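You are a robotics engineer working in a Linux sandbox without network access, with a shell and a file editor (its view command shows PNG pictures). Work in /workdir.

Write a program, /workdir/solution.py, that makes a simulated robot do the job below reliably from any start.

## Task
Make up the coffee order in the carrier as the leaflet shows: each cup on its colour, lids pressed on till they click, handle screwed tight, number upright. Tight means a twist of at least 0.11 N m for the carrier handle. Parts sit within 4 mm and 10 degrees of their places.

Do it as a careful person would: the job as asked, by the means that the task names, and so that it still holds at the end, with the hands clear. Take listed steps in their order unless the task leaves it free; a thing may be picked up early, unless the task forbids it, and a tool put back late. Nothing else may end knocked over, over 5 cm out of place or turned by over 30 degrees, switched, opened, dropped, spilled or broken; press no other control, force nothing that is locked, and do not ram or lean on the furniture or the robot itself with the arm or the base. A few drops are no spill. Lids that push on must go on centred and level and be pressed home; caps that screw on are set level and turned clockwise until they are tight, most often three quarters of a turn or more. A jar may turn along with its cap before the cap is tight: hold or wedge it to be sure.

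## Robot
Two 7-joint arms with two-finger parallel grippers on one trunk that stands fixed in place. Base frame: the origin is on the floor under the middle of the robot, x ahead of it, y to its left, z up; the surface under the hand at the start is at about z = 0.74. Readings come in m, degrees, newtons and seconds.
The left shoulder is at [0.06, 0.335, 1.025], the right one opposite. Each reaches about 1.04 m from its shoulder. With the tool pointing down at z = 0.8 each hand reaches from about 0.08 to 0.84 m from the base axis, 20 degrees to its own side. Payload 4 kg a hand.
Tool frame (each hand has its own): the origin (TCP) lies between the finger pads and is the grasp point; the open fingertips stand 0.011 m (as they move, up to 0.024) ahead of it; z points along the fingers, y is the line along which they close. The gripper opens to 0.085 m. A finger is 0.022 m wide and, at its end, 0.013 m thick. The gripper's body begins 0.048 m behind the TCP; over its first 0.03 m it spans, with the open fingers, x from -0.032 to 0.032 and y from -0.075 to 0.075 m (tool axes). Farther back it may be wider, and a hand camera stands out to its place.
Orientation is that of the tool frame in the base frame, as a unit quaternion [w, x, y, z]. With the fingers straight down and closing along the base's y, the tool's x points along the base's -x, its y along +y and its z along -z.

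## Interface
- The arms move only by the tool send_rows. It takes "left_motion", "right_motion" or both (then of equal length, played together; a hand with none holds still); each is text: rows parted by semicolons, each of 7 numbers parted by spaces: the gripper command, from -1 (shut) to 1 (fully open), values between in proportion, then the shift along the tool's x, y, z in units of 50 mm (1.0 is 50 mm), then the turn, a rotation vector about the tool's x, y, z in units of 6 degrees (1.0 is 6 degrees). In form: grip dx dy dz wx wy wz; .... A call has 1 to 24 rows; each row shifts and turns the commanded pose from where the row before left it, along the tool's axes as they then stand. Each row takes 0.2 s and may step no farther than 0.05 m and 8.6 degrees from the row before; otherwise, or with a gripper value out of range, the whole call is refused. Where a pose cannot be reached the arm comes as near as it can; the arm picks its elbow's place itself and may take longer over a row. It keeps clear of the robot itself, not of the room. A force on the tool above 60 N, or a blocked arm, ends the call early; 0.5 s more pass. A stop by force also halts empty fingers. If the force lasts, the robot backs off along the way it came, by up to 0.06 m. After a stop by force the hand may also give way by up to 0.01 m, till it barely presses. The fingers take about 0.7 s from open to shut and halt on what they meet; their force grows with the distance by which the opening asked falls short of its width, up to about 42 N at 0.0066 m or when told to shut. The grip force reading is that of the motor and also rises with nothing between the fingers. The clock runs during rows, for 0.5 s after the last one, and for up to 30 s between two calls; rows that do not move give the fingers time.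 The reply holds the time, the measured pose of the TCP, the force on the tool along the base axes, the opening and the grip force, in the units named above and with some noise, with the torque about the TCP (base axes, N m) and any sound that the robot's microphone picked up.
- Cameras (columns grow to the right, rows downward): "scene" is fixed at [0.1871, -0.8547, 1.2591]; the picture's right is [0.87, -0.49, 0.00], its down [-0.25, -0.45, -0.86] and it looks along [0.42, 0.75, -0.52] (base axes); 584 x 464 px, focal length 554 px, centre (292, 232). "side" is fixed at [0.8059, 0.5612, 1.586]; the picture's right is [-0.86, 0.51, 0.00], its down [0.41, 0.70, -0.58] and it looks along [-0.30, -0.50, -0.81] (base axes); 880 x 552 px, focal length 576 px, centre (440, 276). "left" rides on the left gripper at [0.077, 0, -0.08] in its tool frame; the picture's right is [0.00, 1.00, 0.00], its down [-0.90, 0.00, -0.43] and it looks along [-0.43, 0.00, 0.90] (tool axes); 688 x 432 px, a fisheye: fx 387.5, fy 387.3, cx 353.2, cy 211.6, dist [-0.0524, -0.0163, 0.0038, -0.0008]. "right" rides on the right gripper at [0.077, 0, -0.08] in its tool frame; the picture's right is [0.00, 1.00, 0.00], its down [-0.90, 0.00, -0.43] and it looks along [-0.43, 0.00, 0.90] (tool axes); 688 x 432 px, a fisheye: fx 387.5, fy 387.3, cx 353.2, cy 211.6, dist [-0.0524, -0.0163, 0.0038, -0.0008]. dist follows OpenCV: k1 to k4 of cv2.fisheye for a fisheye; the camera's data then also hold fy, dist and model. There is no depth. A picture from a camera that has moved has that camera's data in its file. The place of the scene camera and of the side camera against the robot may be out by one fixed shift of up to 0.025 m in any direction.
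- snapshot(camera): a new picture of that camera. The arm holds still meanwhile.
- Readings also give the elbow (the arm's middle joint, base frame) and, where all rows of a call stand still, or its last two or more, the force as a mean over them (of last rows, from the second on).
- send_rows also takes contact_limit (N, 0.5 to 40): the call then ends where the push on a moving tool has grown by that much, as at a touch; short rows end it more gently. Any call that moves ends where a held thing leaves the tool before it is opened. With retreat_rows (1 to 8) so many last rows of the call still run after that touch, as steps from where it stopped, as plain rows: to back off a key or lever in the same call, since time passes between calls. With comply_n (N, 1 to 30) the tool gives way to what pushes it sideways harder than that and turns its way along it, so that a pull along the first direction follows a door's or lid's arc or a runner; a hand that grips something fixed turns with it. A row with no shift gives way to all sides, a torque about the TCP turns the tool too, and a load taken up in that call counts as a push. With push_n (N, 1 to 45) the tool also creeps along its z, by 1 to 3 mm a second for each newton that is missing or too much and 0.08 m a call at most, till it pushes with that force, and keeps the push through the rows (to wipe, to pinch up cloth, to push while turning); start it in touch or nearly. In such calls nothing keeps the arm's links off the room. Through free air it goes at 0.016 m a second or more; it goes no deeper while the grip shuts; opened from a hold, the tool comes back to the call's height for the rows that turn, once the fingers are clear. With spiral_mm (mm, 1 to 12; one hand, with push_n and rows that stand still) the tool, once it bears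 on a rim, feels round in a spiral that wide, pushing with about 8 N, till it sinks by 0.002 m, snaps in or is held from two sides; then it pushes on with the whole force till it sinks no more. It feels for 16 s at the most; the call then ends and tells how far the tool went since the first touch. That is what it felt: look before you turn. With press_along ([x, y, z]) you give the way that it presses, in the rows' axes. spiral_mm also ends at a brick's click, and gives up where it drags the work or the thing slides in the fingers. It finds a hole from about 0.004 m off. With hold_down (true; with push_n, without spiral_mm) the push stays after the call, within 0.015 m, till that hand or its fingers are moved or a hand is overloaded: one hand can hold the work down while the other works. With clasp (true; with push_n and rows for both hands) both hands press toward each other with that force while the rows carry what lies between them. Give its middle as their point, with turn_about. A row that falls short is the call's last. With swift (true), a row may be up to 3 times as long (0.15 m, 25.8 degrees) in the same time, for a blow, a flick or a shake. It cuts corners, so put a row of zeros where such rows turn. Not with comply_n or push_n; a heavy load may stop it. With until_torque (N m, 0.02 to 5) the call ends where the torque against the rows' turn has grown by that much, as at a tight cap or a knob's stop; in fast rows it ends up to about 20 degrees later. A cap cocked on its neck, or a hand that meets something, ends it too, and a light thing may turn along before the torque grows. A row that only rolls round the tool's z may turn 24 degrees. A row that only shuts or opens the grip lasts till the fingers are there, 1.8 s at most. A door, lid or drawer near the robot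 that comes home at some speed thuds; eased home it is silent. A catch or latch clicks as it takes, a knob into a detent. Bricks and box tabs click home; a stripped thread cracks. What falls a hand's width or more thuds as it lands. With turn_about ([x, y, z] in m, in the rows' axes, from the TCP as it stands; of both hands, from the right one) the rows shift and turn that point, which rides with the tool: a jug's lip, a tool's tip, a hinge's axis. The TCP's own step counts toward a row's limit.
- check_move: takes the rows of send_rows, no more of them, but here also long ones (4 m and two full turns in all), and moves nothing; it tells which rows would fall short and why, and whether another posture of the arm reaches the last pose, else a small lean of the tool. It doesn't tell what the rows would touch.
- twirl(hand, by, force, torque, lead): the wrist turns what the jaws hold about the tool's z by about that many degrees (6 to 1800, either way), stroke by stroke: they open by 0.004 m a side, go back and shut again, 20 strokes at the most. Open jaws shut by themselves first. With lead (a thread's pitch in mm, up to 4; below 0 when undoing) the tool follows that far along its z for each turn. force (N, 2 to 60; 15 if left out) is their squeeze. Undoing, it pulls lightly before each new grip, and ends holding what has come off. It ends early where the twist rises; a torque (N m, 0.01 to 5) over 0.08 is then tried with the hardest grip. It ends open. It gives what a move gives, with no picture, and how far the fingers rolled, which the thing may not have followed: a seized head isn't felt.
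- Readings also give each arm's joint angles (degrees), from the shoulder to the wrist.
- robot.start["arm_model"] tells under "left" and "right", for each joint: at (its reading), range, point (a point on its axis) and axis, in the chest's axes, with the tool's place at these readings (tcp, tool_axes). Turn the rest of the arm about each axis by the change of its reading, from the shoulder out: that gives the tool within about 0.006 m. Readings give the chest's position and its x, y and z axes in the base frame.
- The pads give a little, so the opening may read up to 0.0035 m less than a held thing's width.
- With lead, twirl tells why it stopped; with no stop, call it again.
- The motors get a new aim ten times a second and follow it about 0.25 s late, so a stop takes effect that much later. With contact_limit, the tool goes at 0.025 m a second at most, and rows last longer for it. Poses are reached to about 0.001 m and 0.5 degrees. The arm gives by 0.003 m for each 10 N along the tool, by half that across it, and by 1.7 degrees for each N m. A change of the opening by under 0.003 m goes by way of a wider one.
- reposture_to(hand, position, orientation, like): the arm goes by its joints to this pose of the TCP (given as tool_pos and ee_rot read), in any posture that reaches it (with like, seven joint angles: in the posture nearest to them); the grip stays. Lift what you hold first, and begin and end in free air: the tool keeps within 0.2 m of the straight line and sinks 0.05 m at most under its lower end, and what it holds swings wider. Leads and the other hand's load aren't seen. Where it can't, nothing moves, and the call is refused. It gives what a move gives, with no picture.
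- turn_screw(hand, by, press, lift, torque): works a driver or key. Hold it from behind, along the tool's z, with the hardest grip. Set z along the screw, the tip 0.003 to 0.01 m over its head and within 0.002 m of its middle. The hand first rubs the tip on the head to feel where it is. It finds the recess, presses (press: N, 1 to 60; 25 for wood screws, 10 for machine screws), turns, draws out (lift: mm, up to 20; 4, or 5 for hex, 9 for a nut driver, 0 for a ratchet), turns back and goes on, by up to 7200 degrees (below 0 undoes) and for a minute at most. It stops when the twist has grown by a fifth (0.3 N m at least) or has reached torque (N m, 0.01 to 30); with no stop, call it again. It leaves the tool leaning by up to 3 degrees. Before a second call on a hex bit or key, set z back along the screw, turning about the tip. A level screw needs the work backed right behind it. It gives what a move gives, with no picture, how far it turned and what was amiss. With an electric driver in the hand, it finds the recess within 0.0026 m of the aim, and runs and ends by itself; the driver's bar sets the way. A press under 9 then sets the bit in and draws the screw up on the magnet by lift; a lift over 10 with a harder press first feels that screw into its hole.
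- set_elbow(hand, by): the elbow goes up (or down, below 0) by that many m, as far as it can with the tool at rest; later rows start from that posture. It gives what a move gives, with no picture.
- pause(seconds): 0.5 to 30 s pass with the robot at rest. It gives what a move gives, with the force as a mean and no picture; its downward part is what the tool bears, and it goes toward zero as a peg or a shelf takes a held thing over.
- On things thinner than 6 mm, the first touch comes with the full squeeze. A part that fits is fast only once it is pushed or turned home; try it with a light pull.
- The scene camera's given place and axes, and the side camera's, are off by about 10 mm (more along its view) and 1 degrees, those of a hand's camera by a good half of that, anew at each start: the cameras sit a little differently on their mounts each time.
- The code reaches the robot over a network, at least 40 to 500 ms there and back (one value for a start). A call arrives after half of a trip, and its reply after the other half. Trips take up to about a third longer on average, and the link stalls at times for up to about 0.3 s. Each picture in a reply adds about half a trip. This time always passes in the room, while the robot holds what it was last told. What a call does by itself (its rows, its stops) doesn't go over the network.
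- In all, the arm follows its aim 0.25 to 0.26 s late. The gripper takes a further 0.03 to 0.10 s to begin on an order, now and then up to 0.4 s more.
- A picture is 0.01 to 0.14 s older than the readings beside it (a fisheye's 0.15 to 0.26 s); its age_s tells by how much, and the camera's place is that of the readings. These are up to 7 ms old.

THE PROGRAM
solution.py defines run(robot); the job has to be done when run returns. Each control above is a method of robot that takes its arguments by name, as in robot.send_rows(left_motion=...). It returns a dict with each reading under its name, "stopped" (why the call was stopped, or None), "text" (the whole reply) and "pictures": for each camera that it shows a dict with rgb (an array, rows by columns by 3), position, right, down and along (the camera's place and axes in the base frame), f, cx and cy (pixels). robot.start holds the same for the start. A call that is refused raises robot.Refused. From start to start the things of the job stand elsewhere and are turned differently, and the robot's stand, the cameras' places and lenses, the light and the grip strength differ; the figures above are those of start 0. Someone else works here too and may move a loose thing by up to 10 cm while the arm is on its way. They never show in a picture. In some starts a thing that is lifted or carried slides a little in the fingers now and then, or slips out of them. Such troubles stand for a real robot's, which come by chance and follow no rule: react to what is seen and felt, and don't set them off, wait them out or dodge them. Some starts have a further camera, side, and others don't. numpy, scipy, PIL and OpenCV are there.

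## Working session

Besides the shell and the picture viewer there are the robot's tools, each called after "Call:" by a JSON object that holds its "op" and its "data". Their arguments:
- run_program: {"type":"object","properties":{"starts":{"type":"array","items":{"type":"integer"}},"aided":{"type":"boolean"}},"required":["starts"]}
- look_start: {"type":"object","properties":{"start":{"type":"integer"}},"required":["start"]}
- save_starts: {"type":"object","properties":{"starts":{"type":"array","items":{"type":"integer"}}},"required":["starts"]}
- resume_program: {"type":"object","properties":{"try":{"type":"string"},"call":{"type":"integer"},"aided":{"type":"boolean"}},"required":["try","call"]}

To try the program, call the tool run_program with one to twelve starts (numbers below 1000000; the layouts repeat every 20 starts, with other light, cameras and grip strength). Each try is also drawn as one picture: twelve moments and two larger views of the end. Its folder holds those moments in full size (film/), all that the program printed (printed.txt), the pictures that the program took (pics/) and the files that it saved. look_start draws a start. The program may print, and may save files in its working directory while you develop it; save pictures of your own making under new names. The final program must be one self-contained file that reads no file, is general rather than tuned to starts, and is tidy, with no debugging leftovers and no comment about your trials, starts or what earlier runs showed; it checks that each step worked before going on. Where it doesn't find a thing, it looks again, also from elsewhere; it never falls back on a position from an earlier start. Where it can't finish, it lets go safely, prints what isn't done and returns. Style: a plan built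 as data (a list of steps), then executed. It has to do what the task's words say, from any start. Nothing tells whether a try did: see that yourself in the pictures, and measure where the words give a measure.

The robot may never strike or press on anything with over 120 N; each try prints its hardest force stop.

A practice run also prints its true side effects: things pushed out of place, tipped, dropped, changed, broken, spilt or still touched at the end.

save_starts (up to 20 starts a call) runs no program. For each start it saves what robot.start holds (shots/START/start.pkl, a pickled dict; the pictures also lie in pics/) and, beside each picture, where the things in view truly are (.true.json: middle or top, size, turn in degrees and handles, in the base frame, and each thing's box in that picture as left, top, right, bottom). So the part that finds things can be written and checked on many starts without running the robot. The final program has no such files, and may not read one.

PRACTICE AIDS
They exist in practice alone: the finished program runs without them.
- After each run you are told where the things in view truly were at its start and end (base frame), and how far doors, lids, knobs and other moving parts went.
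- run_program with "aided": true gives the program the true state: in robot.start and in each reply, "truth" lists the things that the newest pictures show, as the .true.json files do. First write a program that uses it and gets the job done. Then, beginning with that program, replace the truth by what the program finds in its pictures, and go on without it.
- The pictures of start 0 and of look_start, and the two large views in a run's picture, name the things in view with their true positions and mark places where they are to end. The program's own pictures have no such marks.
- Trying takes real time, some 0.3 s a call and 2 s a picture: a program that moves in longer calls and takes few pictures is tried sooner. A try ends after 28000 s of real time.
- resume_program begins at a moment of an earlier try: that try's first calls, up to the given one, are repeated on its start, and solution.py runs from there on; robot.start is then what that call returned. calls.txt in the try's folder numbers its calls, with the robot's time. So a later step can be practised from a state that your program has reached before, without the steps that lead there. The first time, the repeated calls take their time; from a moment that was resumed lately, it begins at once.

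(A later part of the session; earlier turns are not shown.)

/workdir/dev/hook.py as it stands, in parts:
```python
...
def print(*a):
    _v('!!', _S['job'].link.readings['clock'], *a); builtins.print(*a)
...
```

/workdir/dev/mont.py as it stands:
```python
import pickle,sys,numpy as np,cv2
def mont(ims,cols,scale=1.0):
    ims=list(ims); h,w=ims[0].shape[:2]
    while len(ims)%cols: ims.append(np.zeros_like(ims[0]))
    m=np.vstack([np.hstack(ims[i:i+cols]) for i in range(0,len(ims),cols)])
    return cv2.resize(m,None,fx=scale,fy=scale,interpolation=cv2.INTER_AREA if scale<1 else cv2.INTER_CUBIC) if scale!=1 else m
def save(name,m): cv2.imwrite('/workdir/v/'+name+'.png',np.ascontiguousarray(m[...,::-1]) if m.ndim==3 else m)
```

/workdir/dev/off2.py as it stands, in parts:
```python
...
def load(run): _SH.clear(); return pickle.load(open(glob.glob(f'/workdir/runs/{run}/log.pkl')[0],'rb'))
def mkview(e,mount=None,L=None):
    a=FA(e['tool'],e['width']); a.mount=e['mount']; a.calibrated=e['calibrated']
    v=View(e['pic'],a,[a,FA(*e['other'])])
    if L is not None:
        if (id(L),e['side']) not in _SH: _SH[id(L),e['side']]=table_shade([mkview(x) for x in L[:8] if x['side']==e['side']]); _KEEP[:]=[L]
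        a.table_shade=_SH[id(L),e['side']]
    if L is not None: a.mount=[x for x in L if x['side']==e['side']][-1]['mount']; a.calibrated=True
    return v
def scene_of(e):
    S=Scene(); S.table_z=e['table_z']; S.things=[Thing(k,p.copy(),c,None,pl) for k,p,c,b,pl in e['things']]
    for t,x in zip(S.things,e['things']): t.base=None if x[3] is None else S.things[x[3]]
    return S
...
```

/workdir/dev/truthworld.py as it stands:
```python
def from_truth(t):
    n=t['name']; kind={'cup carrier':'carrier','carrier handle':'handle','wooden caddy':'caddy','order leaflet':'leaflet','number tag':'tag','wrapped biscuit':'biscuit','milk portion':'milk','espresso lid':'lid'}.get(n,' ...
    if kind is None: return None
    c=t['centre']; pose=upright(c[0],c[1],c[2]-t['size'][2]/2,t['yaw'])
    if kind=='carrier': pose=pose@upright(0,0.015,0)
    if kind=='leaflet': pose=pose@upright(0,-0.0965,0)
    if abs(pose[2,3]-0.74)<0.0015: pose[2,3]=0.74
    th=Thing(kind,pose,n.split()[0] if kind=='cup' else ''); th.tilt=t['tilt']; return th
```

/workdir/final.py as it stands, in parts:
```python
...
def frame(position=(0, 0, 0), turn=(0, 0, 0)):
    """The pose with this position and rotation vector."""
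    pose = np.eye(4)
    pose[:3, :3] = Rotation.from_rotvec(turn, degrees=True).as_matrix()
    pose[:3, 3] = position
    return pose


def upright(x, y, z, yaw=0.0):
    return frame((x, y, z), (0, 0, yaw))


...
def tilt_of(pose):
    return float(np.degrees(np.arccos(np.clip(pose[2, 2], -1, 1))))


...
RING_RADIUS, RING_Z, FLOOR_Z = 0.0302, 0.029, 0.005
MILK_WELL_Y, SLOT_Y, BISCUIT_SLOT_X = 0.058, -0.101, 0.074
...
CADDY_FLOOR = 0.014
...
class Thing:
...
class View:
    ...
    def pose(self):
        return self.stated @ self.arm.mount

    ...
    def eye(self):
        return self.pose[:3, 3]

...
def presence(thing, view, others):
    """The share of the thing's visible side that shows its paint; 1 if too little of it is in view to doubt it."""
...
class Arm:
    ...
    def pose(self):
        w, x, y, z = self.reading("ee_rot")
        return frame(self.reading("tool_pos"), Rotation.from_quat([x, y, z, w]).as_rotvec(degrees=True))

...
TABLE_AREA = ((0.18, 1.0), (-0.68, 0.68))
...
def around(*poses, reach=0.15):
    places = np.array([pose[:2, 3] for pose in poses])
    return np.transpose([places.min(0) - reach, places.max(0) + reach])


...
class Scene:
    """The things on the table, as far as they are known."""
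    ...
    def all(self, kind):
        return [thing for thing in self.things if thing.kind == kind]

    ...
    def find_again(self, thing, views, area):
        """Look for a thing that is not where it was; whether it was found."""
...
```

```bash
cd /workdir; awk '/FORCED DROP biscuit/{c++} c>=1' runs/027_start105/verbose.txt | grep -v "track carrier" | grep -v "  look.*\(p25\|p5\) " | cut -c1-150 | head -120
```

```text
  FORCED DROP biscuit [ 0.571 -0.204  0.842]
!! 410.9 put in the biscuits: the right hand did not arrive: forced drop
  look 48 right 418.2 [ 0.734 -0.199  0.944] h11 p10 [  2  52 -24  47  20  73  -9]
     track caddy True [0.83] by [-1.5  0.3  0. ] err [-0.9  1.2  0.9] tilt 0.0/0 yaw -0.7
  look 49 right 422.8 [ 0.582 -0.011  0.947] h32 p10 [ 16  41 -29  70  23  62 -15]
  look 50 right 428.1 [ 0.662 -0.246  0.99 ] h9 p10 [ -5  39 -26  65  18  69 -11]
     track biscuit True [0.48] by [ 0.8  0.1 -0. ] err [-14.2 -62.6  -0.6] tilt 3.2/0 yaw -0.4
     presence biscuit 0.0 err [-14.2 -62.6  -0.6] tilt 3.2/0 yaw -0.4
     find_again biscuit False [0.0, 0.08, 0.25] by [0. 0. 0.] err [-14.2 -62.6  -0.6] tilt 3.2/0 yaw -0.4
  look 51 right 433.9 [ 0.64  -0.217  0.994] h78 p10 [-13  45 -45  60  22  79  54]
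     track biscuit True [0.46] by [0.  0.3 0. ] err [-14.1 -62.4  -0.6] tilt 3.3/0 yaw -0.4
biscuit ->  (-0.074, -0.101, 0.005) right p0 score 4.5 433.9
  look 52 right 440.9 [ 0.708 -0.232  0.91 ] h-13 p0 [  2  56 -18  43  15  81 -28]
     track caddy True [0.67] by [ 0.2 -0.6  0. ] err [-0.7  0.5  0.9] tilt 0.0/0 yaw -0.6
     track biscuit True [0.71] by [ 0.6 -0.  -0. ] err [-0.7  0.2 -0.6] tilt 1.2/0 yaw -0.6
  look 53 right 444.4 [ 0.709 -0.234  0.846] h-13 p-1 [  2  60 -18  46  15  76 -28]
     track caddy True [0.61] by [0.2 0.1 0. ] err [-0.5  0.6  0.9] tilt 0.0/0 yaw -0.9
     track biscuit True [0.72] by [ 0.1 -0.1 -0. ] err [-0.6  0.3 -0.6] tilt 1.3/0 yaw -0.8
    gripped 0.0279 10.1
  look 54 right 449.9 [ 0.708 -0.234  0.812] h-13 p-1 [  1  62 -19  49  17  71 -29]
  look 55 right 458.0 [0.46  0.056 0.864] h-0 p0 [ 31  45 -22  77  18  61 -57]
     track_held biscuit None ['slide 0.0 x-0.0 t0.0', 0.82] by [-0.3  0.1  0. ] err [-0.5 -0.1 -0.7] tilt 0.6/1 yaw -0.2
    > send_rows 465.4 ['stopped in row 9 (right hand): ']
    lowered [ 0.1 -1.4 -0.2] 465.4
  look 56 right 468.4 [0.462 0.054 0.838] h-1 p1 [ 32  46 -20  79  18  56 -58]
     track biscuit True [0.78] by [ 1.   0.1 -0. ] err [-0.3  0.1 -0.6] tilt 1.9/0 yaw -0.5
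biscuit ->  (0.074, -0.101, 0.005) right p-7 score 6.0 471.4
  look 57 right 476.0 [ 0.698 -0.3    0.91 ] h-12 p-7 [ -2  60 -16  33  12  93 -19]
     track caddy True [0.65] by [ 0.5 -0.1  0. ] err [-0.   0.6  0.9] tilt 0.0/0 yaw -1.0
     track biscuit True [0.43] by [ 4.2 -1.7 -0.5] err [ 165.5 -100.5   37.8] tilt 11.1/90 yaw 32.4
  look 58 right 479.5 [ 0.703 -0.298  0.847] h-13 p-15 [  0  76 -15   9  11 108 -16]
     track caddy True [0.56] by [ 1.1 -0.6 -0. ] err [ 1.  -0.1  0.9] tilt 0.0/0 yaw 0.2
     track biscuit False [0.39] by [0. 0. 0.] err [ 168.6 -101.5   37.8] tilt 11.1/90 yaw 33.6
!! 479.5 put in the biscuits: the biscuit is not under the hand
    > send_rows 489.5 ['right hand out of reach, approached as far as the arm can: row 1 (row 1: joint 4, 6 at its']
    > send_rows 491.5 ['right hand out of reach, approached as far as the arm can: row 1 (row 1: joint 4, 6 at its']
  look 59 right 501.4 [ 0.735 -0.2    0.946] h11 p10 [  2  51 -22  48  19  72  -8]
     track caddy True [0.82] by [-1.7  1.3  0. ] err [-0.7  1.2  0.9] tilt 0.0/0 yaw -0.7
  look 60 right 505.6 [ 0.582 -0.009  0.946] h31 p10 [ 17  41 -27  69  21  63 -14]
  look 61 right 511.0 [ 0.72  -0.298  0.953] h3 p10 [ -6  47 -21  55  17  69  -8]
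     track biscuit False [0.38] by [0. 0. 0.] err [ 165.4 -100.    37.8] tilt 11.1/90 yaw 32.7
     find_again biscuit False [] by [0. 0. 0.] err [ 165.4 -100.    37.8] tilt 11.1/90 yaw 32.7
  look 62 right 516.2 [ 0.706 -0.274  0.952] h73 p10 [-13  54 -40  47  23  81  58]
     track biscuit False [0.32] by [0. 0. 0.] err [ 165.4 -100.    37.8] tilt 11.1/90 yaw 32.7
     find_again biscuit True [0.59, 0.16] by [-163.1  101.   -37.3] err [2.3 1.  0.6] tilt 87.2/90 yaw -2.5
DETOUR biscuit [0.716 0.021 0.741] tilt 87>0 right p-38 score -6.6
  look 63 right 525.4 [ 0.558 -0.224  0.91 ] h-47 p-38 [-12  55 -21  58 -11  93 -49]
     track biscuit True [0.77] by [-2.4 -2.4 -0.7] err [-0.1 -1.4 -0.1] tilt 91.4/90 yaw 179.8
  look 64 right 528.6 [ 0.557 -0.222  0.801] h-46 p-37 [-11  63 -19  63  -9  81 -44]
     track biscuit True [0.86] by [-2.2  2.6 -1.3] err [-2.3  1.2 -1.4] tilt 88.7/90 yaw 179.9
    gripped 0.0282 12.0
  look 65 right 536.6 [ 0.554 -0.221  0.766] h-46 p-34 [-10  63 -19  67  -7  74 -44]
  FORCED DROP biscuit [ 0.643 -0.102  0.862]
!! 546.8 put in the biscuits: the right hand did not arrive: forced drop
  look 66 right 553.9 [ 0.582 -0.008  0.946] h32 p10 [ 17  41 -28  69  22  63 -14]
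  look 67 right 558.5 [ 0.671 -0.044  1.   ] h26 p20 [ 11  41 -28  62  23  60 -12]
     track biscuit False [0.0] by [0. 0. 0.] err [  7.5 127.9  12.4] tilt 0.0/90 yaw -42.0
     find_again biscuit False [0.13, 0.42, 0.0, 0.08, 0.38, 0.46] by [0. 0. 0.] err [  7.5 127.9  12.4] tilt 0.0/90 yaw -42.0
  look 68 right 564.5 [ 0.678 -0.05   1.   ] h95 p20 [  4  58 -49  33  22  88  65]
     track biscuit False [0.0] by [0. 0. 0.] err [  7.5 127.9  12.4] tilt 0.0/90 yaw -42.0
     find_again biscuit False [0.24, 0.48, 0.32] by [0. 0. 0.] err [  7.5 127.9  12.4] tilt 0.0/90 yaw -42.0
  look 69 right 572.4 [ 0.671 -0.032  0.999] h-45 p20 [ 33  53  -3  33  22  89 -79]
     track biscuit False [0.0] by [0. 0. 0.] err [  7.5 127.9  12.4] tilt 0.0/90 yaw -42.0
     find_again biscuit True [0.64, 0.44] by [ -14.6 -109.8   -2. ] err [-7.  18.1 10.4] tilt 0.0/90 yaw -88.9
biscuit ->  (0.074, -0.101, 0.005) right p0 score -0.5 572.4
  look 70 right 579.8 [ 0.703 -0.09   0.909] h43 p0 [ 14  63 -26  28  23  90  15]
     track biscuit False [0.32] by [0. 0. 0.] err [-7.  18.1 10.4] tilt 0.0/90 yaw -88.9
  look 71 right 582.8 [ 0.701 -0.088  0.832] h43 p0 [ 13  66 -25  38  24  79  13]
     track biscuit False [0.35] by [0. 0. 0.] err [-7.  18.1 10.4] tilt 0.0/90 yaw -88.9
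!! 582.8 put in the biscuits: the biscuit is not under the hand
  look 72 right 591.2 [ 0.58  -0.009  0.946] h32 p10 [ 17  41 -27  69  21  63 -13]
  look 73 right 595.9 [ 0.721 -0.08   0.95 ] h21 p10 [ 13  55 -22  39  19  77  -7]
     track biscuit False [0.31] by [0. 0. 0.] err [-7.  18.1 10.4] tilt 0.0/90 yaw -88.9
     find_again biscuit False [0.22, 0.32] by [0. 0. 0.] err [-7.  18.1 10.4] tilt 0.0/90 yaw -88.9
  look 74 right 601.6 [ 0.702 -0.066  0.955] h91 p10 [ 11  62 -36  26  22  91  64]
     track biscuit False [0.29] by [0. 0. 0.] err [-7.  18.1 10.4] tilt 0.0/90 yaw -88.9
     find_again biscuit False [0.12, 0.19, 0.2, 0.36] by [0. 0. 0.] err [-7.  18.1 10.4] tilt 0.0/90 yaw -88.9
  look 75 right 609.6 [ 0.716 -0.106  0.952] h-49 p10 [ 21  59  -6  26  15  91 -73]
     track biscuit False [0.25] by [0. 0. 0.] err [-7.  18.1 10.4] tilt 0.0/90 yaw -88.9
     find_again biscuit False [0.19, 0.15, 0.18, 0.33] by [0. 0. 0.] err [-7.  18.1 10.4] tilt 0.0/90 yaw -88.9
    > send_rows 615.4 ['right hand out of reach, approached as far as the arm can: row 3 (row 3: joint 4 at its en']
  look 76 left 626.4 [0.416 0.151 0.994] h40 p10 [ 11  15 -28 101  19  64 -87]
  look 80 right 645.8 [ 0.417 -0.153  0.994] h-40 p10 [  8  16 -32 101  20  64 -88]
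     find_again biscuit False [0.19, 0.0, 0.39, 0.18, 0.41, 0.19, 0.21] by [0. 0. 0.] err [-7.  18.1 10.4] tilt 0.0/90 yaw -88.9
!! 658.1 put in the biscuits: the biscuit is not to be seen
  look 84 right 674.9 [ 0.581 -0.01   0.946] h32 p10 [ 10  45 -45  69  35  67 -22]
  look 85 right 680.4 [ 0.644 -0.261  1.16 ] h7 p10 [ -8  38 -44  39  28  99 -11]
     track biscuit False [0.14] by [0. 0. 0.] err [-7.  18.1 10.4] tilt 0.0/90 yaw -88.9
     find_again biscuit False [0.07, 0.16, 0.11] by [0. 0. 0.] err [-7.  18.1 10.4] tilt 0.0/90 yaw -88.9
  look 86 right 685.7 [ 0.581 -0.194  1.159] h77 p10 [-11  39 -60  44  28 103  46]
     track biscuit False [0.34] by [0. 0. 0.] err [-7.  18.1 10.4] tilt 0.0/90 yaw -88.9
     find_again biscuit False [0.14, 0.0, 0.36] by [0. 0. 0.] err [-7.  18.1 10.4] tilt 0.0/90 yaw -88.9
  look 87 right 693.6 [ 0.598 -0.343  1.16 ] h-63 p10 [ -7  31 -26  46  24 101 -72]
     track biscuit False [0.26] by [0. 0. 0.] err [-7.  18.1 10.4] tilt 0.0/90 yaw -88.9
     find_again biscuit False [0.1, 0.11, 0.09, 0.27] by [0. 0. 0.] err [-7.  18.1 10.4] tilt 0.0/90 yaw -88.9
  look 88 left 704.6 [0.418 0.108 0.998] h-40 p10 [-11  19 -54 102  18  57  -9]
  look 92 right 726.0 [ 0.415 -0.109  0.994] h40 p10 [-13  20 -58 103  21  57 -12]
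     find_again biscuit False [0.38, 0.09, 0.03, 0.1, 0.18, 0.24, 0.21, 0.27] by [0. 0. 0.] err [-7.  18.1 10.4] tilt 0.0/90 yaw -88.9
!! 738.6 put in the biscuits: the biscuit is not to be seen
  look 96 right 755.7 [ 0.582 -0.01   0.944] h32 p10 [  9  46 -46  69  36  67 -22]
  look 97 right 761.3 [ 0.635 -0.223  1.141] h11 p10 [ -6  37 -44  45  28  94 -13]
     track biscuit False [0.08] by [0. 0. 0.] err [-7.  18.1 10.4] tilt 0.0/90 yaw -88.9
     find_again biscuit False [0.1, 0.12, 0.15, 0.15, 0.15] by [0. 0. 0.] err [-7.  18.1 10.4] tilt 0.0/90 yaw -88.9
  look 98 right 766.8 [ 0.575 -0.164  1.136] h81 p10 [-11  40 -63  49  29  99  44]
     track biscuit False [0.19] by [0. 0. 0.] err [-7.  18.1 10.4] tilt 0.0/90 yaw -88.9
     find_again biscuit False [0.21, 0.04, 0.34, 0.26] by [0. 0. 0.] err [-7.  18.1 10.4] tilt 0.0/90 yaw -88.9
  look 99 right 775.1 [ 0.601 -0.302  1.138] h-59 p10 [ -4  32 -28  50  24  98 -74]
     track biscuit False [0.14] by [0. 0. 0.] err [-7.  18.1 10.4] tilt 0.0/90 yaw -88.9
     find_again biscuit False [0.2, 0.05, 0.29, 0.23] by [0. 0. 0.] err [-7.  18.1 10.4] tilt 0.0/90 yaw -88.9
  look 100 left 786.3 [0.423 0.131 0.993] h-0 p10 [ -9  19 -55 103  27  60 -55]
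  look 104 right 806.5 [ 0.422 -0.13   0.995] h0 p10 [ -6  18 -50 103  23  59 -52]
     find_again biscuit True [0.06, 0.11, 0.58, 0.38, 0.24, 0.11, 0.17, 0.0] by [-240.7  123.5  -26.2] err [ -3.8 -18.4 -31.8] tilt 88.9/0 yaw -91.8
!! 818.6 put in the biscuits: no hand can bring the biscuit to its place
!! 818.6 put in the biscuits: no hand can bring the biscuit to its place
!! 818.6 put in the biscuits: no hand can bring the biscuit to its place
!! 818.6 put in the biscuits: no hand can bring the biscuit to its place
!! 818.6 FAILED put in the biscuits
tag ->  (0, -0.101, 0.005) right p0 score 4.1 818.6
  look 108 right 853.1 [ 0.722 -0.164  0.911] h-13 p0 [  5  64 -37  30  33  90 -36]
     track caddy True [0.8] by [-0.6 -0.4  0. ] err [-1.3  0.8  0.9] tilt 0.0/0 yaw -0.6
```

```bash
cd /workdir; awk '/FORCED DROP tag/{c++} c>=1' runs/027_start105/verbose.txt | grep -v "track carrier" | grep -v "  look.*\(p25\|p5\) " | cut -c1-150 | head -34; echo ======; awk '/FORCED DROP milk/{c++} c>=1' runs/027_start108/verbose.txt | grep -v "track carrier\|track caddy" | grep -v "  look" | cut -c1-150 | head -100
```

```text
  FORCED DROP tag [ 0.598 -0.147  0.85 ]
!! 873.1 put in the number tag: the right hand did not arrive: forced drop
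  look 111 right 880.4 [ 0.732 -0.202  0.946] h11 p10 [ -4  55 -45  47  39  77 -17]
     track caddy True [0.61] by [0.1 0.8 0. ] err [-1.1  1.4  0.9] tilt 0.0/0 yaw -0.6
  look 112 right 884.9 [ 0.585 -0.007  0.947] h32 p10 [  8  47 -49  68  39  68 -24]
  look 113 right 889.8 [ 0.688 -0.146  0.984] h17 p10 [ -1  50 -47  52  38  78 -18]
     track tag True [0.5] by [ 0.3  1.  -0. ] err [158.5   6.4  42.4] tilt 0.9/90 yaw -7.0
tag ->  (0, -0.101, 0.005) right p7 score 3.5 889.8
  look 114 right 894.0 [ 0.72  -0.159  0.906] h-12 p7 [  3  58 -37  46  36  77 -42]
     track caddy True [0.61] by [-0.2 -0.3  0. ] err [-1.3  1.1  0.9] tilt 0.0/0 yaw -0.6
     track tag True [0.55] by [ 6.5 -1.8 -0.8] err [164.7   4.4  41.6] tilt 13.6/90 yaw -8.0
  look 115 right 897.7 [ 0.733 -0.167  0.846] h-13 p-5 [  9  76 -36  12  32  98 -30]
     track caddy True [0.54] by [-0.6 -1.1  0. ] err [-1.9  0.   0.9] tilt 0.0/0 yaw -0.6
     track tag True [0.43] by [ 0.3 -0.2 -0.1] err [164.5   3.1  41.5] tilt 14.3/90 yaw -7.3
!! 904.6 put in the number tag: the fingers did not close on the tag
    > send_rows 908.8 ['right hand out of reach, approached as far as the arm can: row 1 (row 1: joint 4 at its en']
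    > send_rows 912.3 ['right hand out of reach, approached as far as the arm can: row 1 (row 1: joint 4 at its en']
  look 116 left 923.6 [0.418 0.108 0.995] h-40 p10 [-19  26 -69 102  29  60 -19]
  look 120 right 944.9 [ 0.415 -0.108  0.996] h40 p10 [ -2  15 -41 103  11  55  -2]
     find_again caddy False [0.12, 0.1, 0.11, 0.14, 0.08, 0.06, 0.1, 0.18, 0.14] by [0. 0. 0.] err [-1.9  0.   0.9] tilt 0.0/0 yaw -0.6
!! 957.0 put in the number tag: the caddy is not to be seen
  look 124 right 982.2 [ 0.733 -0.2    0.946] h11 p10 [  0  52 -29  47  24  73 -11]
     track caddy True [0.83] by [1.1 1.1 0. ] err [-0.8  1.1  0.9] tilt 0.0/0 yaw -0.5
  look 125 right 986.3 [ 0.581 -0.008  0.945] h32 p10 [ 14  43 -34  69  26  64 -17]
  look 126 right 991.6 [ 0.639 -0.268  1.121] h7 p10 [ -8  34 -32  50  19  89  -9]
     track tag False [0.41] by [0. 0. 0.] err [165.5   4.2  41.5] tilt 14.3/90 yaw -7.3
     find_again tag False [0.22, 0.14, 0.0, 0.0, 0.05, 0.0, 0.05, 0.0, 0.0, 0.29, 0.28, 0.28, 0.3, 0.26, 0.22, 0.17, 0.2, 0.26] by [0. 0. 0.] err [165
  look 127 right 999.7 [ 0.59  -0.204  1.118] h77 p10 [-13  37 -50  52  20  94  50]
     track tag False [0.35] by [0. 0. 0.] err [165.5   4.2  41.5] tilt 14.3/90 yaw -7.3
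     find_again tag True [0.79, 0.11, 0.0, 0.0] by [-166.7   -2.2  -42.2] err [-1.1  2.  -0.7] tilt 90.9/90 yaw 1.0
!! 999.7 put in the number tag: no hand can bring the tag to its place
!! 999.7 put in the number tag: no hand can bring the tag to its place
!! 999.7 put in the number tag: no hand can bring the tag to its place
!! 999.7 put in the number tag: no hand can bring the tag to its place
======
  FORCED DROP milk [0.579 0.199 0.797]
!! 236.5 put in the milk portions: the left hand did not arrive: forced drop
     track milk False [0.0] by [0. 0. 0.] err [-73.8 -54.8   0.6] tilt 0.0/0
     find_again milk True [0.76, 0.0, 0.88, 0.09, 0.41, 0.0, 0.21, 0.09, 0.29, 0.23, 0.03, 0.54, 0.6, 0.0, 0.1] by [-104.5    5.9    0. ] err [-0.3 -1
milk ->  (0, -0.058, 0.005) left p-14 score 0.7 250.9
     track milk True [0.86] by [-0.1 -0.7  0. ] err [-0.4 -1.7  0.6] tilt 0.0/0
     track milk True [0.72] by [-0.3 -1.8  0. ] err [-1.6 -2.6  0.6] tilt 0.0/0
     track milk True [0.81] by [ 0.3 -0.1  0. ] err [-0.2 -1.8  0.6] tilt 0.0/0
    gripped 0.0353 9.1
     track_held milk None ['slide 0.0 x0.0 t0.0', 0.87] by [-0.8  0.2  0. ] err [-1.1 -0.7  0.6] tilt 0.3/0
    > send_rows 287.7 ['stopped in row 6 (left hand): ']
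    lowered [-0.1  0.2 -0.1] 287.7
     track milk True [0.93] by [ 0.1 -0.   0. ] err [-1.  -0.8  0.6] tilt 0.0/0
milk ->  (0, 0.058, 0.005) left p14 score 0.6 294.2
     track milk True [0.92] by [1.2 2.1 0. ] err [-0.4 -0.5  0.6] tilt 0.0/0
     track milk True [0.9] by [ 0.1 -0.   0. ] err [-0.3 -0.5  0.6] tilt 0.0/0
    gripped 0.0355 10.9
  FORCED DROP milk [0.565 0.144 0.8  ]
!! 318.0 put in the milk portions: the left hand did not arrive: forced drop
     track milk False [0.0] by [0. 0. 0.] err [182.7  91.5   0.6] tilt 0.0/0
     find_again milk True [0.53, 0.07, 0.0, 0.04, 0.35, 0.11, 0.11, 0.18, 0.01, 0.01, 0.29, 0.0, 0.0, 0.52, 0.0, 0.21, 0.2] by [-182.8  -91.9    0. ] 
milk ->  (0, 0.058, 0.005) left p-8 score 1.4 332.0
     track milk True [0.83] by [ 0.1 -0.9  0. ] err [ 0.  -1.4  0.6] tilt 0.0/0
     track milk True [0.85] by [-0. -0.  0.] err [ 0.  -1.4  0.6] tilt 0.0/0
    gripped 0.0352 9.2
     track_held milk None ['slide 0.4 x0.3 t0.0', 0.88] by [-0.4 -0.8 -0.3] err [-0.4 -0.7  0.5] tilt 0.4/1
    > send_rows 362.0 ['stopped in row 6 (left hand): ']
    lowered [ 0.6  0.2 -0.3] 362.0
     track milk True [0.93] by [-0.  0.  0.] err [ 0.2 -1.7  0.6] tilt 0.0/0
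biscuit ->  (-0.074, -0.101, 0.005) right p0 score 4.8 368.4
     track biscuit True [0.75] by [ 0.1  0.1 -0. ] err [-0.5  0.7  0.6] tilt 0.2/0 yaw 0.6
     track biscuit True [0.77] by [ 0.5  0.1 -0. ] err [-0.4  0.8  0.6] tilt 1.2/0 yaw 0.6
    gripped 0.028 13.2
  FORCED DROP biscuit [ 0.492 -0.162  0.827]
!! 397.6 put in the biscuits: the right hand did not arrive: forced drop
     track biscuit True [0.58] by [ 1.2  1.  -0.1] err [ 16.  -62.3   0.5] tilt 3.8/0 yaw 0.6
     presence biscuit 0.03 err [ 16.  -62.3   0.5] tilt 3.8/0 yaw 0.6
     find_again biscuit True [0.35, 0.23, 0.0, 0.65] by [-152.2   31.2  -13.9] err [-2.2 -0.1  0.6] tilt 0.0/0 yaw -175.5
biscuit ->  (0.074, -0.101, 0.005) right p-4 score 5.5 414.1
     track biscuit True [0.78] by [ 1.1  0.1 -0. ] err [-1.1 -0.1  0.6] tilt 1.6/0 yaw -175.6
     track biscuit True [0.79] by [-0.2  0.1  0. ] err [-1.3  0.   0.6] tilt 1.6/0 yaw -175.8
    gripped 0.0282 13.3
     track_held biscuit None ['slide 0.0 x-0.0 t0.0', 0.78] by [ 0.3  0.5 -0. ] err [-0.7  0.7  0.9] tilt 0.5/1 yaw -176.9
    > send_rows 444.0 ['stopped in row 3 (right hand): ']
     track_held biscuit None ['slide 0.0 x0.0 t0.0', 0.78] by [ 0.3  0.6 -0. ] err [-0.8  0.7  1.1] tilt 0.4/2 yaw -177.4
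    > send_rows 454.4 ['stopped in row 9 (right hand): ']
    lowered [-1.  -0.5 -0. ] 454.4
     track biscuit True [0.75] by [ 0.9 -0.1 -0. ] err [-1.1  0.2  0.6] tilt 1.5/0 yaw -177.6
biscuit ->  (-0.074, -0.101, 0.005) right p0 score 4.5 460.6
     track biscuit True [0.77] by [ 0.5  0.  -0. ] err [-0.4 -0.2  0.6] tilt 0.9/0 yaw 0.5
     track biscuit True [0.77] by [ 0.2 -0.1 -0. ] err [-0.5 -0.1  0.6] tilt 1.2/0 yaw 0.7
    gripped 0.0278 12.6
  FORCED DROP biscuit [ 0.421 -0.11   0.854]
!! 483.9 put in the biscuits: the right hand did not arrive: forced drop
     track biscuit True [0.58] by [-0.7  0.1  0. ] err [202.1 -20.3  14.6] tilt 0.1/0 yaw 6.7
     presence biscuit 0.06 err [202.1 -20.3  14.6] tilt 0.1/0 yaw 6.7
     find_again biscuit False [0.4, 0.41] by [0. 0. 0.] err [202.1 -20.3  14.6] tilt 0.1/0 yaw 6.7
     track biscuit True [0.44] by [ 0.1  0.3 -0. ] err [202.1 -20.   14.6] tilt 0.3/0 yaw 6.9
     presence biscuit 0.16 err [202.1 -20.   14.6] tilt 0.3/0 yaw 6.9
     find_again biscuit True [0.26, 0.05, 0.1, 0.16, 0.47, 0.31, 0.16] by [-203.1   45.5  -14. ] err [-0.9 25.4  0.6] tilt 0.0/0 yaw -50.6
biscuit ->  (-0.074, -0.101, 0.005) right p0 score 6.1 505.2
     track biscuit False [0.21] by [0. 0. 0.] err [-0.9 25.4  0.6] tilt 0.0/0 yaw -50.6
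     track biscuit False [0.28] by [0. 0. 0.] err [-0.9 25.4  0.6] tilt 0.0/0 yaw -50.6
!! 514.7 put in the biscuits: the biscuit is not under the hand
     track biscuit True [0.51] by [-0.4  0.1 -0. ] err [-1.3 25.6  0.6] tilt 0.2/0 yaw -51.0
     presence biscuit 0.0 err [-1.3 25.6  0.6] tilt 0.2/0 yaw -51.0
     find_again biscuit True [0.15, 0.06, 0.0, 0.75] by [ -0.2 -25.2   0. ] err [-1.5  0.3  0.6] tilt 0.0/0 yaw 172.8
biscuit ->  (-0.074, -0.101, 0.005) right p0 score 6.1 528.4
     track biscuit True [0.65] by [-0.4  0.2 -0. ] err [-1.9  0.5  0.6] tilt 0.3/0 yaw 173.0
     track biscuit True [0.63] by [-0.4  0.  -0. ] err [-2.3  0.6  0.6] tilt 0.3/0 yaw 173.1
    gripped 0.0289 16.4
     track_held biscuit None ['slide 0.0 x0.0 t0.0', 0.62] by [-0.2  0.2  0. ] err [-1.6  0.1  0.2] tilt 1.1/0 yaw 173.2
    > send_rows 558.4 ['stopped in row 3 (right hand): ']
     track_held biscuit None ['slide 0.0 x0.0 t0.0', 0.62] by [-0.3  0.2  0. ] err [-2.1  0.6  0.9] tilt 0.7/0 yaw 173.7
    > send_rows 567.4 ['stopped in row 4 (right hand): ']
     track_held biscuit None ['slide 0.0 x0.0 t0.0', 0.59] by [-0.1  0.5  0. ] err [-1.9  0.7  0.8] tilt 0.6/1 yaw 173.5
    > send_rows 578.8 ['stopped in row 3 (right hand): ']
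     track_held biscuit None ['slide 0.0 x0.0 t0.0', 0.64] by [-0.3  0.4 -0. ] err [-1.8 -0.1  0.1] tilt 0.2/1 yaw 173.7
    > send_rows 586.9 ['stopped in row 3 (right hand): ']
     track_held biscuit None ['slide 0.0 x0.0 t0.0', 0.62] by [-0.2  0.4 -0. ] err [-2.   0.8  0.4] tilt 0.2/1 yaw 173.3
    > send_rows 596.3 ['stopped in row 3 (right hand): ']
     track_held biscuit None ['slide 0.0 x-0.0 t0.0', 0.63] by [-0.2  0.3  0. ] err [-1.7  0.6  0.6] tilt 0.3/1 yaw 173.6
    > send_rows 605.4 ['stopped in row 3 (right hand): ']
     track_held biscuit None ['slide 0.0 x0.0 t0.0', 0.61] by [-0.3  0.3  0. ] err [-1.7  0.4  0.3] tilt 0.5/1 yaw 173.6
    > send_rows 616.4 ['stopped in row 3 (right hand): ']
!! 618.2 put in the biscuits: the biscuit does not go into its place
    > send_rows 626.2 ['stopped in row 5 (right hand): ']
     track biscuit True [0.53] by [ 0.4 -0.2  0. ] err [-0.9  1.4  0.6] tilt 0.2/0 yaw 174.2
biscuit ->  (-0.074, -0.101, 0.005) right p-8 score 5.3 638.3
     track biscuit True [0.68] by [-0.3 -1.1 -0. ] err [-1.2  0.3  0.6] tilt 0.5/0 yaw 174.3
     track biscuit True [0.69] by [-0.3  0.1 -0. ] err [-1.5  0.4  0.6] tilt 1.0/0 yaw 174.6
    gripped 0.0289 13.7
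     track_held biscuit None ['slide 0.0 x0.0 t0.0', 0.68] by [0.7 0.2 0. ] err [-0.6  0.1  0.8] tilt 0.5/1 yaw 174.8
    > send_rows 664.2 ['stopped in row 9 (right hand): ']
    lowered [-0.  -0.4  0.2] 664.2
     track biscuit True [0.67] by [ 0.3  0.  -0. ] err [-0.6  0.3  0.6] tilt 0.5/0 yaw 176.8
tag ->  (0, -0.101, 0.005) right p0 score 4.3 670.6
     track tag True [0.79] by [ 0.1  0.  -0. ] err [-0.5  0.1  0.6] tilt 0.1/0 yaw 0.5
     track tag True [0.79] by [ 0.2  0.1 -0. ] err [-0.7  0.1  0.6] tilt 0.9/0 yaw 0.8
    gripped 0.0501 11.8
```

```bash
cd /workdir; awk '/FORCED DROP tag/{c++} c>=1' runs/027_start108/verbose.txt | grep -v "track carrier\|track caddy" | grep -v "  look.*\(p25\|p5\) " | cut -c1-170 | head -70; grep -h "stock True" runs/02*/verbose.txt | awk '{print $3}' | sort | tr '\n' ' '; grep -h -A12 "^tag ->.*p-\?[345][0-9]" runs/024*/verbose.txt | cut -c1-140 | head -30
```

```text
  FORCED DROP tag [ 0.482 -0.066  0.852]
!! 692.9 put in the number tag: the right hand did not arrive: forced drop
  look 88 right 700.3 [0.45  0.038 0.947] h44 p10 [ 35  29 -12  87   8  53  -6]
  look 89 right 704.7 [ 0.636 -0.096  0.945] h23 p10 [18 40 -6 67  4 62 -2]
  look 90 right 708.2 [ 0.572 -0.047  0.983] h29 p10 [24 33 -8 73  5 63 -3]
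     track tag False [0.41] by [0. 0. 0.] err [135.7 -78.1  16.6] tilt 0.9/120 yaw -168.2
     find_again tag True [0.12, 0.05, 0.0, 0.06, 0.0, 0.09, 0.04, 0.0, 0.06, 0.21, 0.24, 0.16, 0.18, 0.12, 0.24, 0.12, 0.49] by [123.9 -72.4 -14. ] err [ 259.7 -150.5    
tag ->  (0, -0.101, 0.005) right p14 score 1.7 708.2
  look 91 right 716.3 [ 0.728 -0.133  0.912] h5 p14 [ 17  49   0  56   3  60 -13]
     track tag False [0.23] by [0. 0. 0.] err [ 259.7 -150.5    2.6] tilt 0.0/120 yaw -176.9
  look 92 right 718.9 [ 0.728 -0.134  0.833] h5 p14 [ 17  54   0  61   3  50 -14]
     track tag False [0.0] by [0. 0. 0.] err [ 259.7 -150.5    2.6] tilt 0.0/120 yaw -176.9
!! 718.9 put in the number tag: the tag is not under the hand
  look 93 right 727.8 [0.449 0.039 0.948] h44 p10 [ 35  29 -12  87   7  53  -5]
  look 94 right 733.5 [ 0.753 -0.126  0.954] h17 p10 [15 57 -3 31  3 81  0]
     track tag False [0.01] by [0. 0. 0.] err [ 259.7 -150.5    2.6] tilt 0.0/120 yaw -176.9
     find_again tag False [0.06, 0.0, 0.08, 0.0, 0.13, 0.0, 0.0, 0.16, 0.0, 0.0, 0.0] by [0. 0. 0.] err [ 259.7 -150.5    2.6] tilt 0.0/120 yaw -176.9
  look 95 right 740.7 [ 0.736 -0.113  0.951] h72 p10 [ 11  61 -14  24   5  88  54]
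     track tag False [0.02] by [0. 0. 0.] err [ 259.7 -150.5    2.6] tilt 0.0/120 yaw -176.9
     find_again tag False [0.0, 0.05, 0.0, 0.0, 0.02, 0.0, 0.02, 0.0, 0.03, 0.24, 0.15, 0.04, 0.0, 0.0, 0.0] by [0. 0. 0.] err [ 259.7 -150.5    2.6] tilt 0.0/120 yaw -17
  look 96 right 752.8 [ 0.746 -0.148  0.952] h-39 p10 [ 20  60   9  25   0  88 -54]
     track tag False [0.01] by [0. 0. 0.] err [ 259.7 -150.5    2.6] tilt 0.0/120 yaw -176.9
     find_again tag False [0.09, 0.02, 0.04, 0.06, 0.0, 0.06, 0.04, 0.11, 0.0, 0.12, 0.08, 0.0, 0.02, 0.0, 0.0] by [0. 0. 0.] err [ 259.7 -150.5    2.6] tilt 0.0/120 yaw 
    > send_rows 764.8 ['right hand out of reach, approached as far as the arm can: row 3 (row 3: joint 4 at its en']
  look 97 left 776.0 [0.416 0.108 0.994] h-40 p10 [ 14  12 -19 104   3  53   5]
  look 101 right 797.5 [ 0.416 -0.108  0.994] h40 p10 [ -2  15 -41 103  12  54  -3]
     find_again tag False [0.03, 0.03, 0.14, 0.0, 0.04, 0.22, 0.0, 0.12, 0.05, 0.29, 0.18, 0.27, 0.25, 0.17, 0.22, 0.26, 0.02, 0.21] by [0. 0. 0.] err [ 259.7 -150.5    2
!! 809.7 put in the number tag: the tag is not to be seen
  look 105 right 848.7 [0.448 0.038 0.949] h44 p10 [ 17  35 -43  87  29  58 -22]
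  look 106 right 854.5 [ 0.647 -0.248  1.135] h9 p10 [ -5  36 -34  44  21  93  -9]
     track tag False [0.36] by [0. 0. 0.] err [ 259.7 -150.5    2.6] tilt 0.0/120 yaw -176.9
     find_again tag False [0.0, 0.03, 0.0, 0.0, 0.0, 0.0, 0.06, 0.17, 0.07, 0.22, 0.18, 0.31, 0.15, 0.15, 0.31, 0.15, 0.2, 0.27] by [0. 0. 0.] err [ 259.7 -150.5    2.6] 
  look 107 right 862.4 [ 0.592 -0.185  1.131] h78 p10 [ -9  38 -52  47  22  98  49]
     track tag False [0.34] by [0. 0. 0.] err [ 259.7 -150.5    2.6] tilt 0.0/120 yaw -176.9
     find_again tag False [0.0, 0.0, 0.02, 0.03, 0.21, 0.0, 0.0, 0.06, 0.06, 0.2, 0.23, 0.2, 0.14, 0.12, 0.25, 0.12, 0.24, 0.15] by [0. 0. 0.] err [ 259.7 -150.5    2.6] 
  look 108 right 875.8 [ 0.612 -0.323  1.136] h-62 p10 [ -1  32 -16  47  18  97 -71]
     track tag False [0.35] by [0. 0. 0.] err [ 259.7 -150.5    2.6] tilt 0.0/120 yaw -176.9
     find_again tag False [0.0, 0.09, 0.04, 0.0, 0.01, 0.07, 0.04, 0.02, 0.02, 0.18, 0.15, 0.22, 0.11, 0.15, 0.14, 0.21, 0.25, 0.09] by [0. 0. 0.] err [ 259.7 -150.5    2
  look 109 left 894.2 [0.423 0.128 0.996] h-0 p10 [  8  14 -30 102  15  57 -45]
  look 113 right 913.8 [ 0.424 -0.13   0.996] h-0 p10 [ -4  17 -47 102  22  59 -51]
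     find_again tag True [0.11, 0.13, 0.04, 0.02, 0.47, 0.2, 0.24, 0.19, 0.23, 0.38, 0.22, 0.14, 0.22, 0.08] by [-245.6 -464.6  -27.4] err [  14.  -615.   -24.8] tilt 89.
tag ->  (0, -0.101, 0.005) right p35 score -1.2 925.8
  look 117 right 960.8 [ 0.482 -0.563  0.91 ] h-90 p34 [  -6   29    2  106   46   49 -113]
     track tag True [0.43] by [-0.1 -1.7 -0. ] err [  14.  -616.7  -24.8] tilt 89.8/120 yaw 87.7
  look 118 right 963.9 [ 0.486 -0.568  0.799] h-90 p35 [  -2   43    8  109   55   35 -130]
     track tag True [0.44] by [-0.2 -1.2 -0.1] err [  13.8 -617.9  -24.9] tilt 88.9/120 yaw 87.9
!! 970.9 put in the number tag: the fingers did not close on the tag
  look 119 right 981.4 [0.446 0.037 0.945] h44 p10 [ 14  37 -49  87  34  59 -26]
  look 120 right 988.2 [ 0.502 -0.608  0.94 ] h-32 p10 [-52  31 -30  91  20  53 -15]
     find_again tag True [0.55, 0.02, 0.03, 0.04, 0.14, 0.28, 0.12, 0.28, 0.36, 0.2, 0.07, 0.0, 0.0] by [-119.4   -9.9   -1.5] err [-105.6 -627.8  -26.4] tilt 89.4/120 ya
tag ->  (0, -0.101, 0.005) right p34 score -1.6 988.2
  look 121 right 997.9 [ 0.366 -0.646  0.912] h90 p34 [-86  65 -72  71  29  95 111]
     track tag False [0.14] by [0. 0. 0.] err [-105.6 -627.8  -26.4] tilt 89.4/120 yaw -92.0
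  look 122 right 1001.1 [ 0.366 -0.645  0.799] h90 p34 [-86  74 -67  75  36  85 113]
     track tag False [0.14] by [0. 0. 0.] err [-105.6 -627.8  -26.4] tilt 89.4/120 yaw -92.0
!! 1001.1 put in the number tag: the tag is not under the hand
  look 123 right 1012.2 [0.451 0.039 0.952] h44 p10 [ 19  33 -38  86  25  57 -19]
  look 124 right 1019.7 [ 0.381 -0.63   0.946] h-42 p10 [-48  17  -6 106   3  46  -2]
     find_again tag False [0.0, 0.09, 0.09, 0.11, 0.0, 0.34, 0.28, 0.0, 0.0, 0.19, 0.11, 0.12, 0.15, 0.14, 0.0, 0.17, 0.0, 0.0] by [0. 0. 0.] err [-105.6 -627.8  -26.4] t
  look 125 right 1028.5 [ 0.384 -0.601  0.952] h28 p11 [-67  21 -27 102   0  54  70]
     find_again tag True [0.04, 0.0, 0.1, 0.05, 0.21, 0.19, 0.01, 0.02, 0.57, 0.06, 0.15, 0.08, 0.22, 0.19, 0.14, 0.01, 0.09, 0.09] by [-59.7   0.6  -1.2] err [-165.3 -62
tag ->  (0, -0.101, 0.005) right p42 score -2.1 1028.5
  look 126 right 1041.5 [ 0.307 -0.65   0.911] h90 p42 [-84  55 -41  71   6  95 136]
     track tag False [0.29] by [0. 0. 0.] err [-165.3 -627.3  -27.6] tilt 87.4/120 yaw -91.4
  look 127 right 1044.8 [ 0.306 -0.649  0.8  ] h90 p42 [-83  64 -38  75  10  84 139]
     track tag False [0.3] by [0. 0. 0.] err [-165.3 -627.3  -27.6] tilt 87.4/120 yaw -91.4
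!! 1044.8 put in the number tag: the tag is not under the hand
  look 128 right 1056.4 [0.446 0.038 0.946] h44 p10 [ 35  29 -12  88   7  52  -5]
  look 129 right 1063.8 [ 0.322 -0.632  0.955] h-48 p10 [-23  12  31 113 -10  46  11]
     find_again tag False [0.03, 0.21, 0.14, 0.05, 0.07, 0.03, 0.04, 0.14, 0.49, 0.22, 0.0, 0.11, 0.13, 0.22, 0.19, 0.07, 0.0, 0.0] by [0. 0. 0.] err [-165.3 -627.3  -27.
0.7387 0.7388 0.7389 0.7394 0.7394 0.7396 0.7397 0.7397 0.7398 0.7398 0.7398 0.7399 0.74 0.7401 0.7401 0.7401 0.7402 0.7402 0.7403 0.7403 0.7403 0.7404 0.7405 0.7406 0.7409 tag ->  (0, -0.101, 0.005) right p45 score -9.4 305.4
  look 43 right 311.7 [ 0.548 -0.32   0.91 ] h78 p45 [-62  73 -86  94  36  58  60]
     track tag True [0.85] by [1.5 0.3 1.7] err [-0.7  1.   0.6] tilt 90.6/90 yaw -0.3
  look 44 right 314.6 [ 0.549 -0.32   0.798] h78 p45 [-62  83 -78  96  44  49  64]
     track tag True [0.88] by [-0.   0.4 -1.1] err [-0.8  1.4 -0.5] tilt 89.6/90 yaw -0.1
!! 314.6 put in the number tag: there is no room for the fingers round the tag
  look 45 right 323.7 [ 0.539 -0.098  0.947] h26 p10 [  1  33 -39  88  26  56 -20]
     track carrier True [0.85] by [-0.2  0.  -0. ] err [-1.   0.7 -0.1] tilt 0.0/0 yaw 0.1
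  look 46 right 327.5 [ 0.58  -0.281  0.952] h6 p10 [-15  30 -32  89  20  55 -16]
     track tag True [0.86] by [-0.5 -0.5 -0.6] err [-1.2  1.  -1.1] tilt 89.7/90 yaw 0.2
!! 327.5 put in the number tag: no hand can bring a tag to its place
!! 327.5 put in the number tag: no hand can bring a tag to its place
!! 327.5 put in the number tag: no hand can bring a tag to its place
```

```bash
cd /workdir; cat > dev/t30.py <<'E'
exec(open('/workdir/dev/off2.py').read())
import collections
R=collections.defaultdict(list)
for run in sorted(glob.glob('/workdir/runs/02[567]_*')):
    try: L=load(run.split('/')[-1])
    except Exception: continue
    for e in L[16:]:
        if e['tool'][2,3]<0.93 and e['n']%3: continue
        S=scene_of(e)
        if not S.all('caddy') or e['hold'] is not None: continue
        v=None
        for kind,place,base in (('tag',(-0.042,0,CADDY_FLOOR),S.all('caddy')[0]),('tag',(0,SLOT_Y,FLOOR_Z),S.carrier),('biscuit',(0.095,0,CADDY_FLOOR),S.all('caddy')[0]),('biscuit',(0.074,SLOT_Y,FLOOR_Z),S.carrier)):
            g=Thing(kind,base.pose@upright(*place))
            if np.linalg.norm(g.middle-e['tool'][:3,3])>0.28: continue
            tr=[t for t in e['truth'] if kind in t['name']]
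            there=any(np.linalg.norm(t['centre']-g.middle)<0.008 for t in tr)
            v=v or mkview(e,L=L)
            p=presence(g,v,[t for t in S.things if np.linalg.norm(t.middle-g.middle)>0.02])
            if p!=1.0: R[kind,base.kind,there].append(p)
for k in sorted(R): print(k,len(R[k]),np.percentile(R[k],[0,5,25,50,75,95,100]).round(2))
E
time python dev/t30.py
```

```text
('biscuit', 'caddy', False) 82 [0.   0.   0.03 0.1  0.15 0.21 0.24]
('biscuit', 'caddy', True) 20 [0.6  0.66 0.69 0.72 0.84 0.98 0.99]
('biscuit', 'carrier', False) 114 [0.   0.   0.   0.   0.   0.02 0.08]
('biscuit', 'carrier', True) 44 [0.38 0.51 0.6  0.66 0.9  0.97 0.98]
('tag', 'caddy', False) 39 [0. 0. 0. 0. 0. 0. 0.]
('tag', 'caddy', True) 108 [0.04 0.11 0.24 0.46 0.66 0.95 1.  ]
('tag', 'carrier', False) 125 [0.   0.   0.   0.   0.   0.01 0.2 ]
('tag', 'carrier', True) 23 [0.06 0.25 0.45 0.67 0.71 0.9  0.9 ]
real	2m33.178s
user	2m23.649s
sys	0m4.596s
```

```bash
cd /workdir; cat > dev/t31.py <<'E'
exec(open('/workdir/dev/off2.py').read())
import re
# replay each successful find_again of the logs, printing what the search gives
KIND={'biscuit':'wrapped biscuit','tag':'number tag','milk':'milk portion','lid':'espresso lid','cup':'espresso cup','handle':'carrier handle'}
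_s=Scene.sightings
def sightings(self,*a,**k):
    r=_s(self,*a,**k); OUT.extend(r); return r
Scene.sightings=sightings
for run in sys.argv[1:]:
    L=load(run); lines=open(glob.glob(f'/workdir/runs/{run}/verbose.txt')[0]).read().split('\n'); looks=[]; 
    for ln in lines:
        m=re.match(r'  look (\d+)',ln)
        if m: looks.append(int(m[1]))
        if ln.startswith('!!') or re.match(r'\s+track (carrier|caddy)',ln): looks=[]
        m=re.match(r'\s+find_again (?:\w+ )?(biscuit|tag|milk|lid|cup|handle) (True|False)',ln)
        if m and looks and (m[2]=='True' or len(looks)==3):
            e=L[looks[-1]]
            if e['errand'] is None: continue
            ns=looks[3:] or looks; views=[mkview(L[n],L=L) for n in ns]; S=scene_of(e); th=S.things[e['errand']]; OUT=[]; SUP.clear()
            v=views[0]; t=v.eye+v.pose[:3,2]*(0.74-v.eye[2])/v.pose[2,2]
            ok=S.find_again(th,views,TABLE_AREA if len(ns)>3 else around(frame(t),reach=0.2))
            tr=[x for n in looks for x in L[n]['truth'] if KIND[th.kind] in x['name']]
            def err(c): 
                x=min(tr,key=lambda x:np.linalg.norm(x['centre']-c.middle),default=None)
                return f"{np.linalg.norm(x['centre']-c.middle)*1000:.0f}mm t{tilt_of(c.pose):.0f}/{x['tilt']}" if x else '?'
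            print(run,ns,th.kind,m[2],'->',ok,err(th) if ok else '',[f"w{w:.2f} {err(c[0])}" for w,c in OUT],flush=True)
E
time python dev/t31.py 027_start103 027_start105 027_start108
```

```text
027_start103 [25] milk True -> True 1mm t0/0 ['w0.41 1mm t0/0', 'w0.28 14mm t76/0', 'w0.26 4mm t180/0']
027_start103 [35, 36, 37] milk True -> False  ['w0.04 14mm t180/0']
027_start103 [43, 44, 45] biscuit False -> False  []
027_start103 [56, 57, 58] biscuit False -> False  []
027_start103 [69, 70, 71] biscuit False -> False  []
027_start103 [82, 83, 84] biscuit False -> False  []
027_start103 [95, 96, 97] biscuit False -> False  []
027_start103 [108] biscuit True -> False  []
027_start103 [117, 118] biscuit True -> True 22mm t0/90 ['w0.19 22mm t0/90']
027_start103 [160] tag True -> True 260mm t0/0 ['w0.26 260mm t0/0']
027_start103 [165] tag True -> True 1mm t92/90 ['w0.51 1mm t88/90']
027_start105 [25] milk True -> True 1mm t0/0 ['w0.51 1mm t0/0', 'w0.18 1mm t0/0', 'w0.41 6mm t180/0']
027_start105 [29] milk True -> True 1mm t0/0 ['w0.46 1mm t0/0', 'w0.21 1mm t0/0', 'w0.13 106mm t79/0', 'w0.35 4mm t180/0']
027_start105 [39] milk True -> True 1mm t0/0 ['w0.49 1mm t0/0', 'w0.25 3mm t82/0', 'w0.37 5mm t180/0']
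027_start105 [61, 62] biscuit True -> True 3mm t92/90 ['w0.40 3mm t92/90']
027_start105 [67, 68, 69] biscuit True -> True 22mm t0/90 ['w0.19 22mm t0/90']
027_start105 [73, 74, 75] biscuit False -> False  []
027_start105 [85, 86, 87] biscuit False -> False  []
027_start105 [97, 98, 99] biscuit False -> False  []
027_start105 [100, 101, 102, 103, 104, 105, 106, 107] biscuit True -> True 37mm t89/0 ['w0.11 37mm t89/0']
027_start105 [126, 127] tag True -> True 3mm t91/90 ['w0.62 3mm t89/90']
027_start108 [24] milk True -> True 1mm t0/0 ['w0.51 1mm t0/0', 'w0.23 1mm t0/0', 'w0.38 5mm t180/0', 'w0.16 1mm t180/0']
027_start108 [29] milk True -> True 1mm t0/0 ['w0.45 1mm t0/0', 'w0.16 1mm t0/0', 'w0.28 12mm t75/0', 'w0.31 11mm t180/0', 'w0.14 1mm t180/0']
027_start108 [39] milk True -> True 1mm t0/0 ['w0.21 1mm t0/0', 'w0.19 13mm t180/0', 'w0.11 5mm t180/0']
027_start108 [50] biscuit True -> False  []
027_start108 [62, 63] biscuit True -> True 3mm t0/0 ['w0.07 40mm t89/0', 'w0.33 3mm t0/0']
027_start108 [67] biscuit True -> True 4mm t0/0 ['w0.32 4mm t0/0']
027_start108 [90] tag True -> True 304mm t0/120 ['w0.25 304mm t0/120']
027_start108 [94, 95, 96] tag False -> True 508mm t92/120 ['w0.16 508mm t88/120']
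027_start108 [106, 107, 108] tag False -> False  []
027_start108 [109, 110, 111, 112, 113, 114, 115, 116] tag True -> True 616mm t90/120 ['w0.20 616mm t90/120']
027_start108 [120] tag True -> True 646mm t89/120 ['w0.21 646mm t91/120', 'w0.19 639mm t91/120']
027_start108 [124, 125] tag True -> False  []
027_start108 [129, 130] tag True -> True 576mm t89/120 ['w0.17 576mm t91/120', 'w0.14 545mm t91/120']
027_start108 [134] tag True -> True 603mm t0/120 ['w0.12 642mm t89/120', 'w0.22 603mm t0/120']
real	3m18.377s
user	3m18.861s
sys	0m2.821s
```

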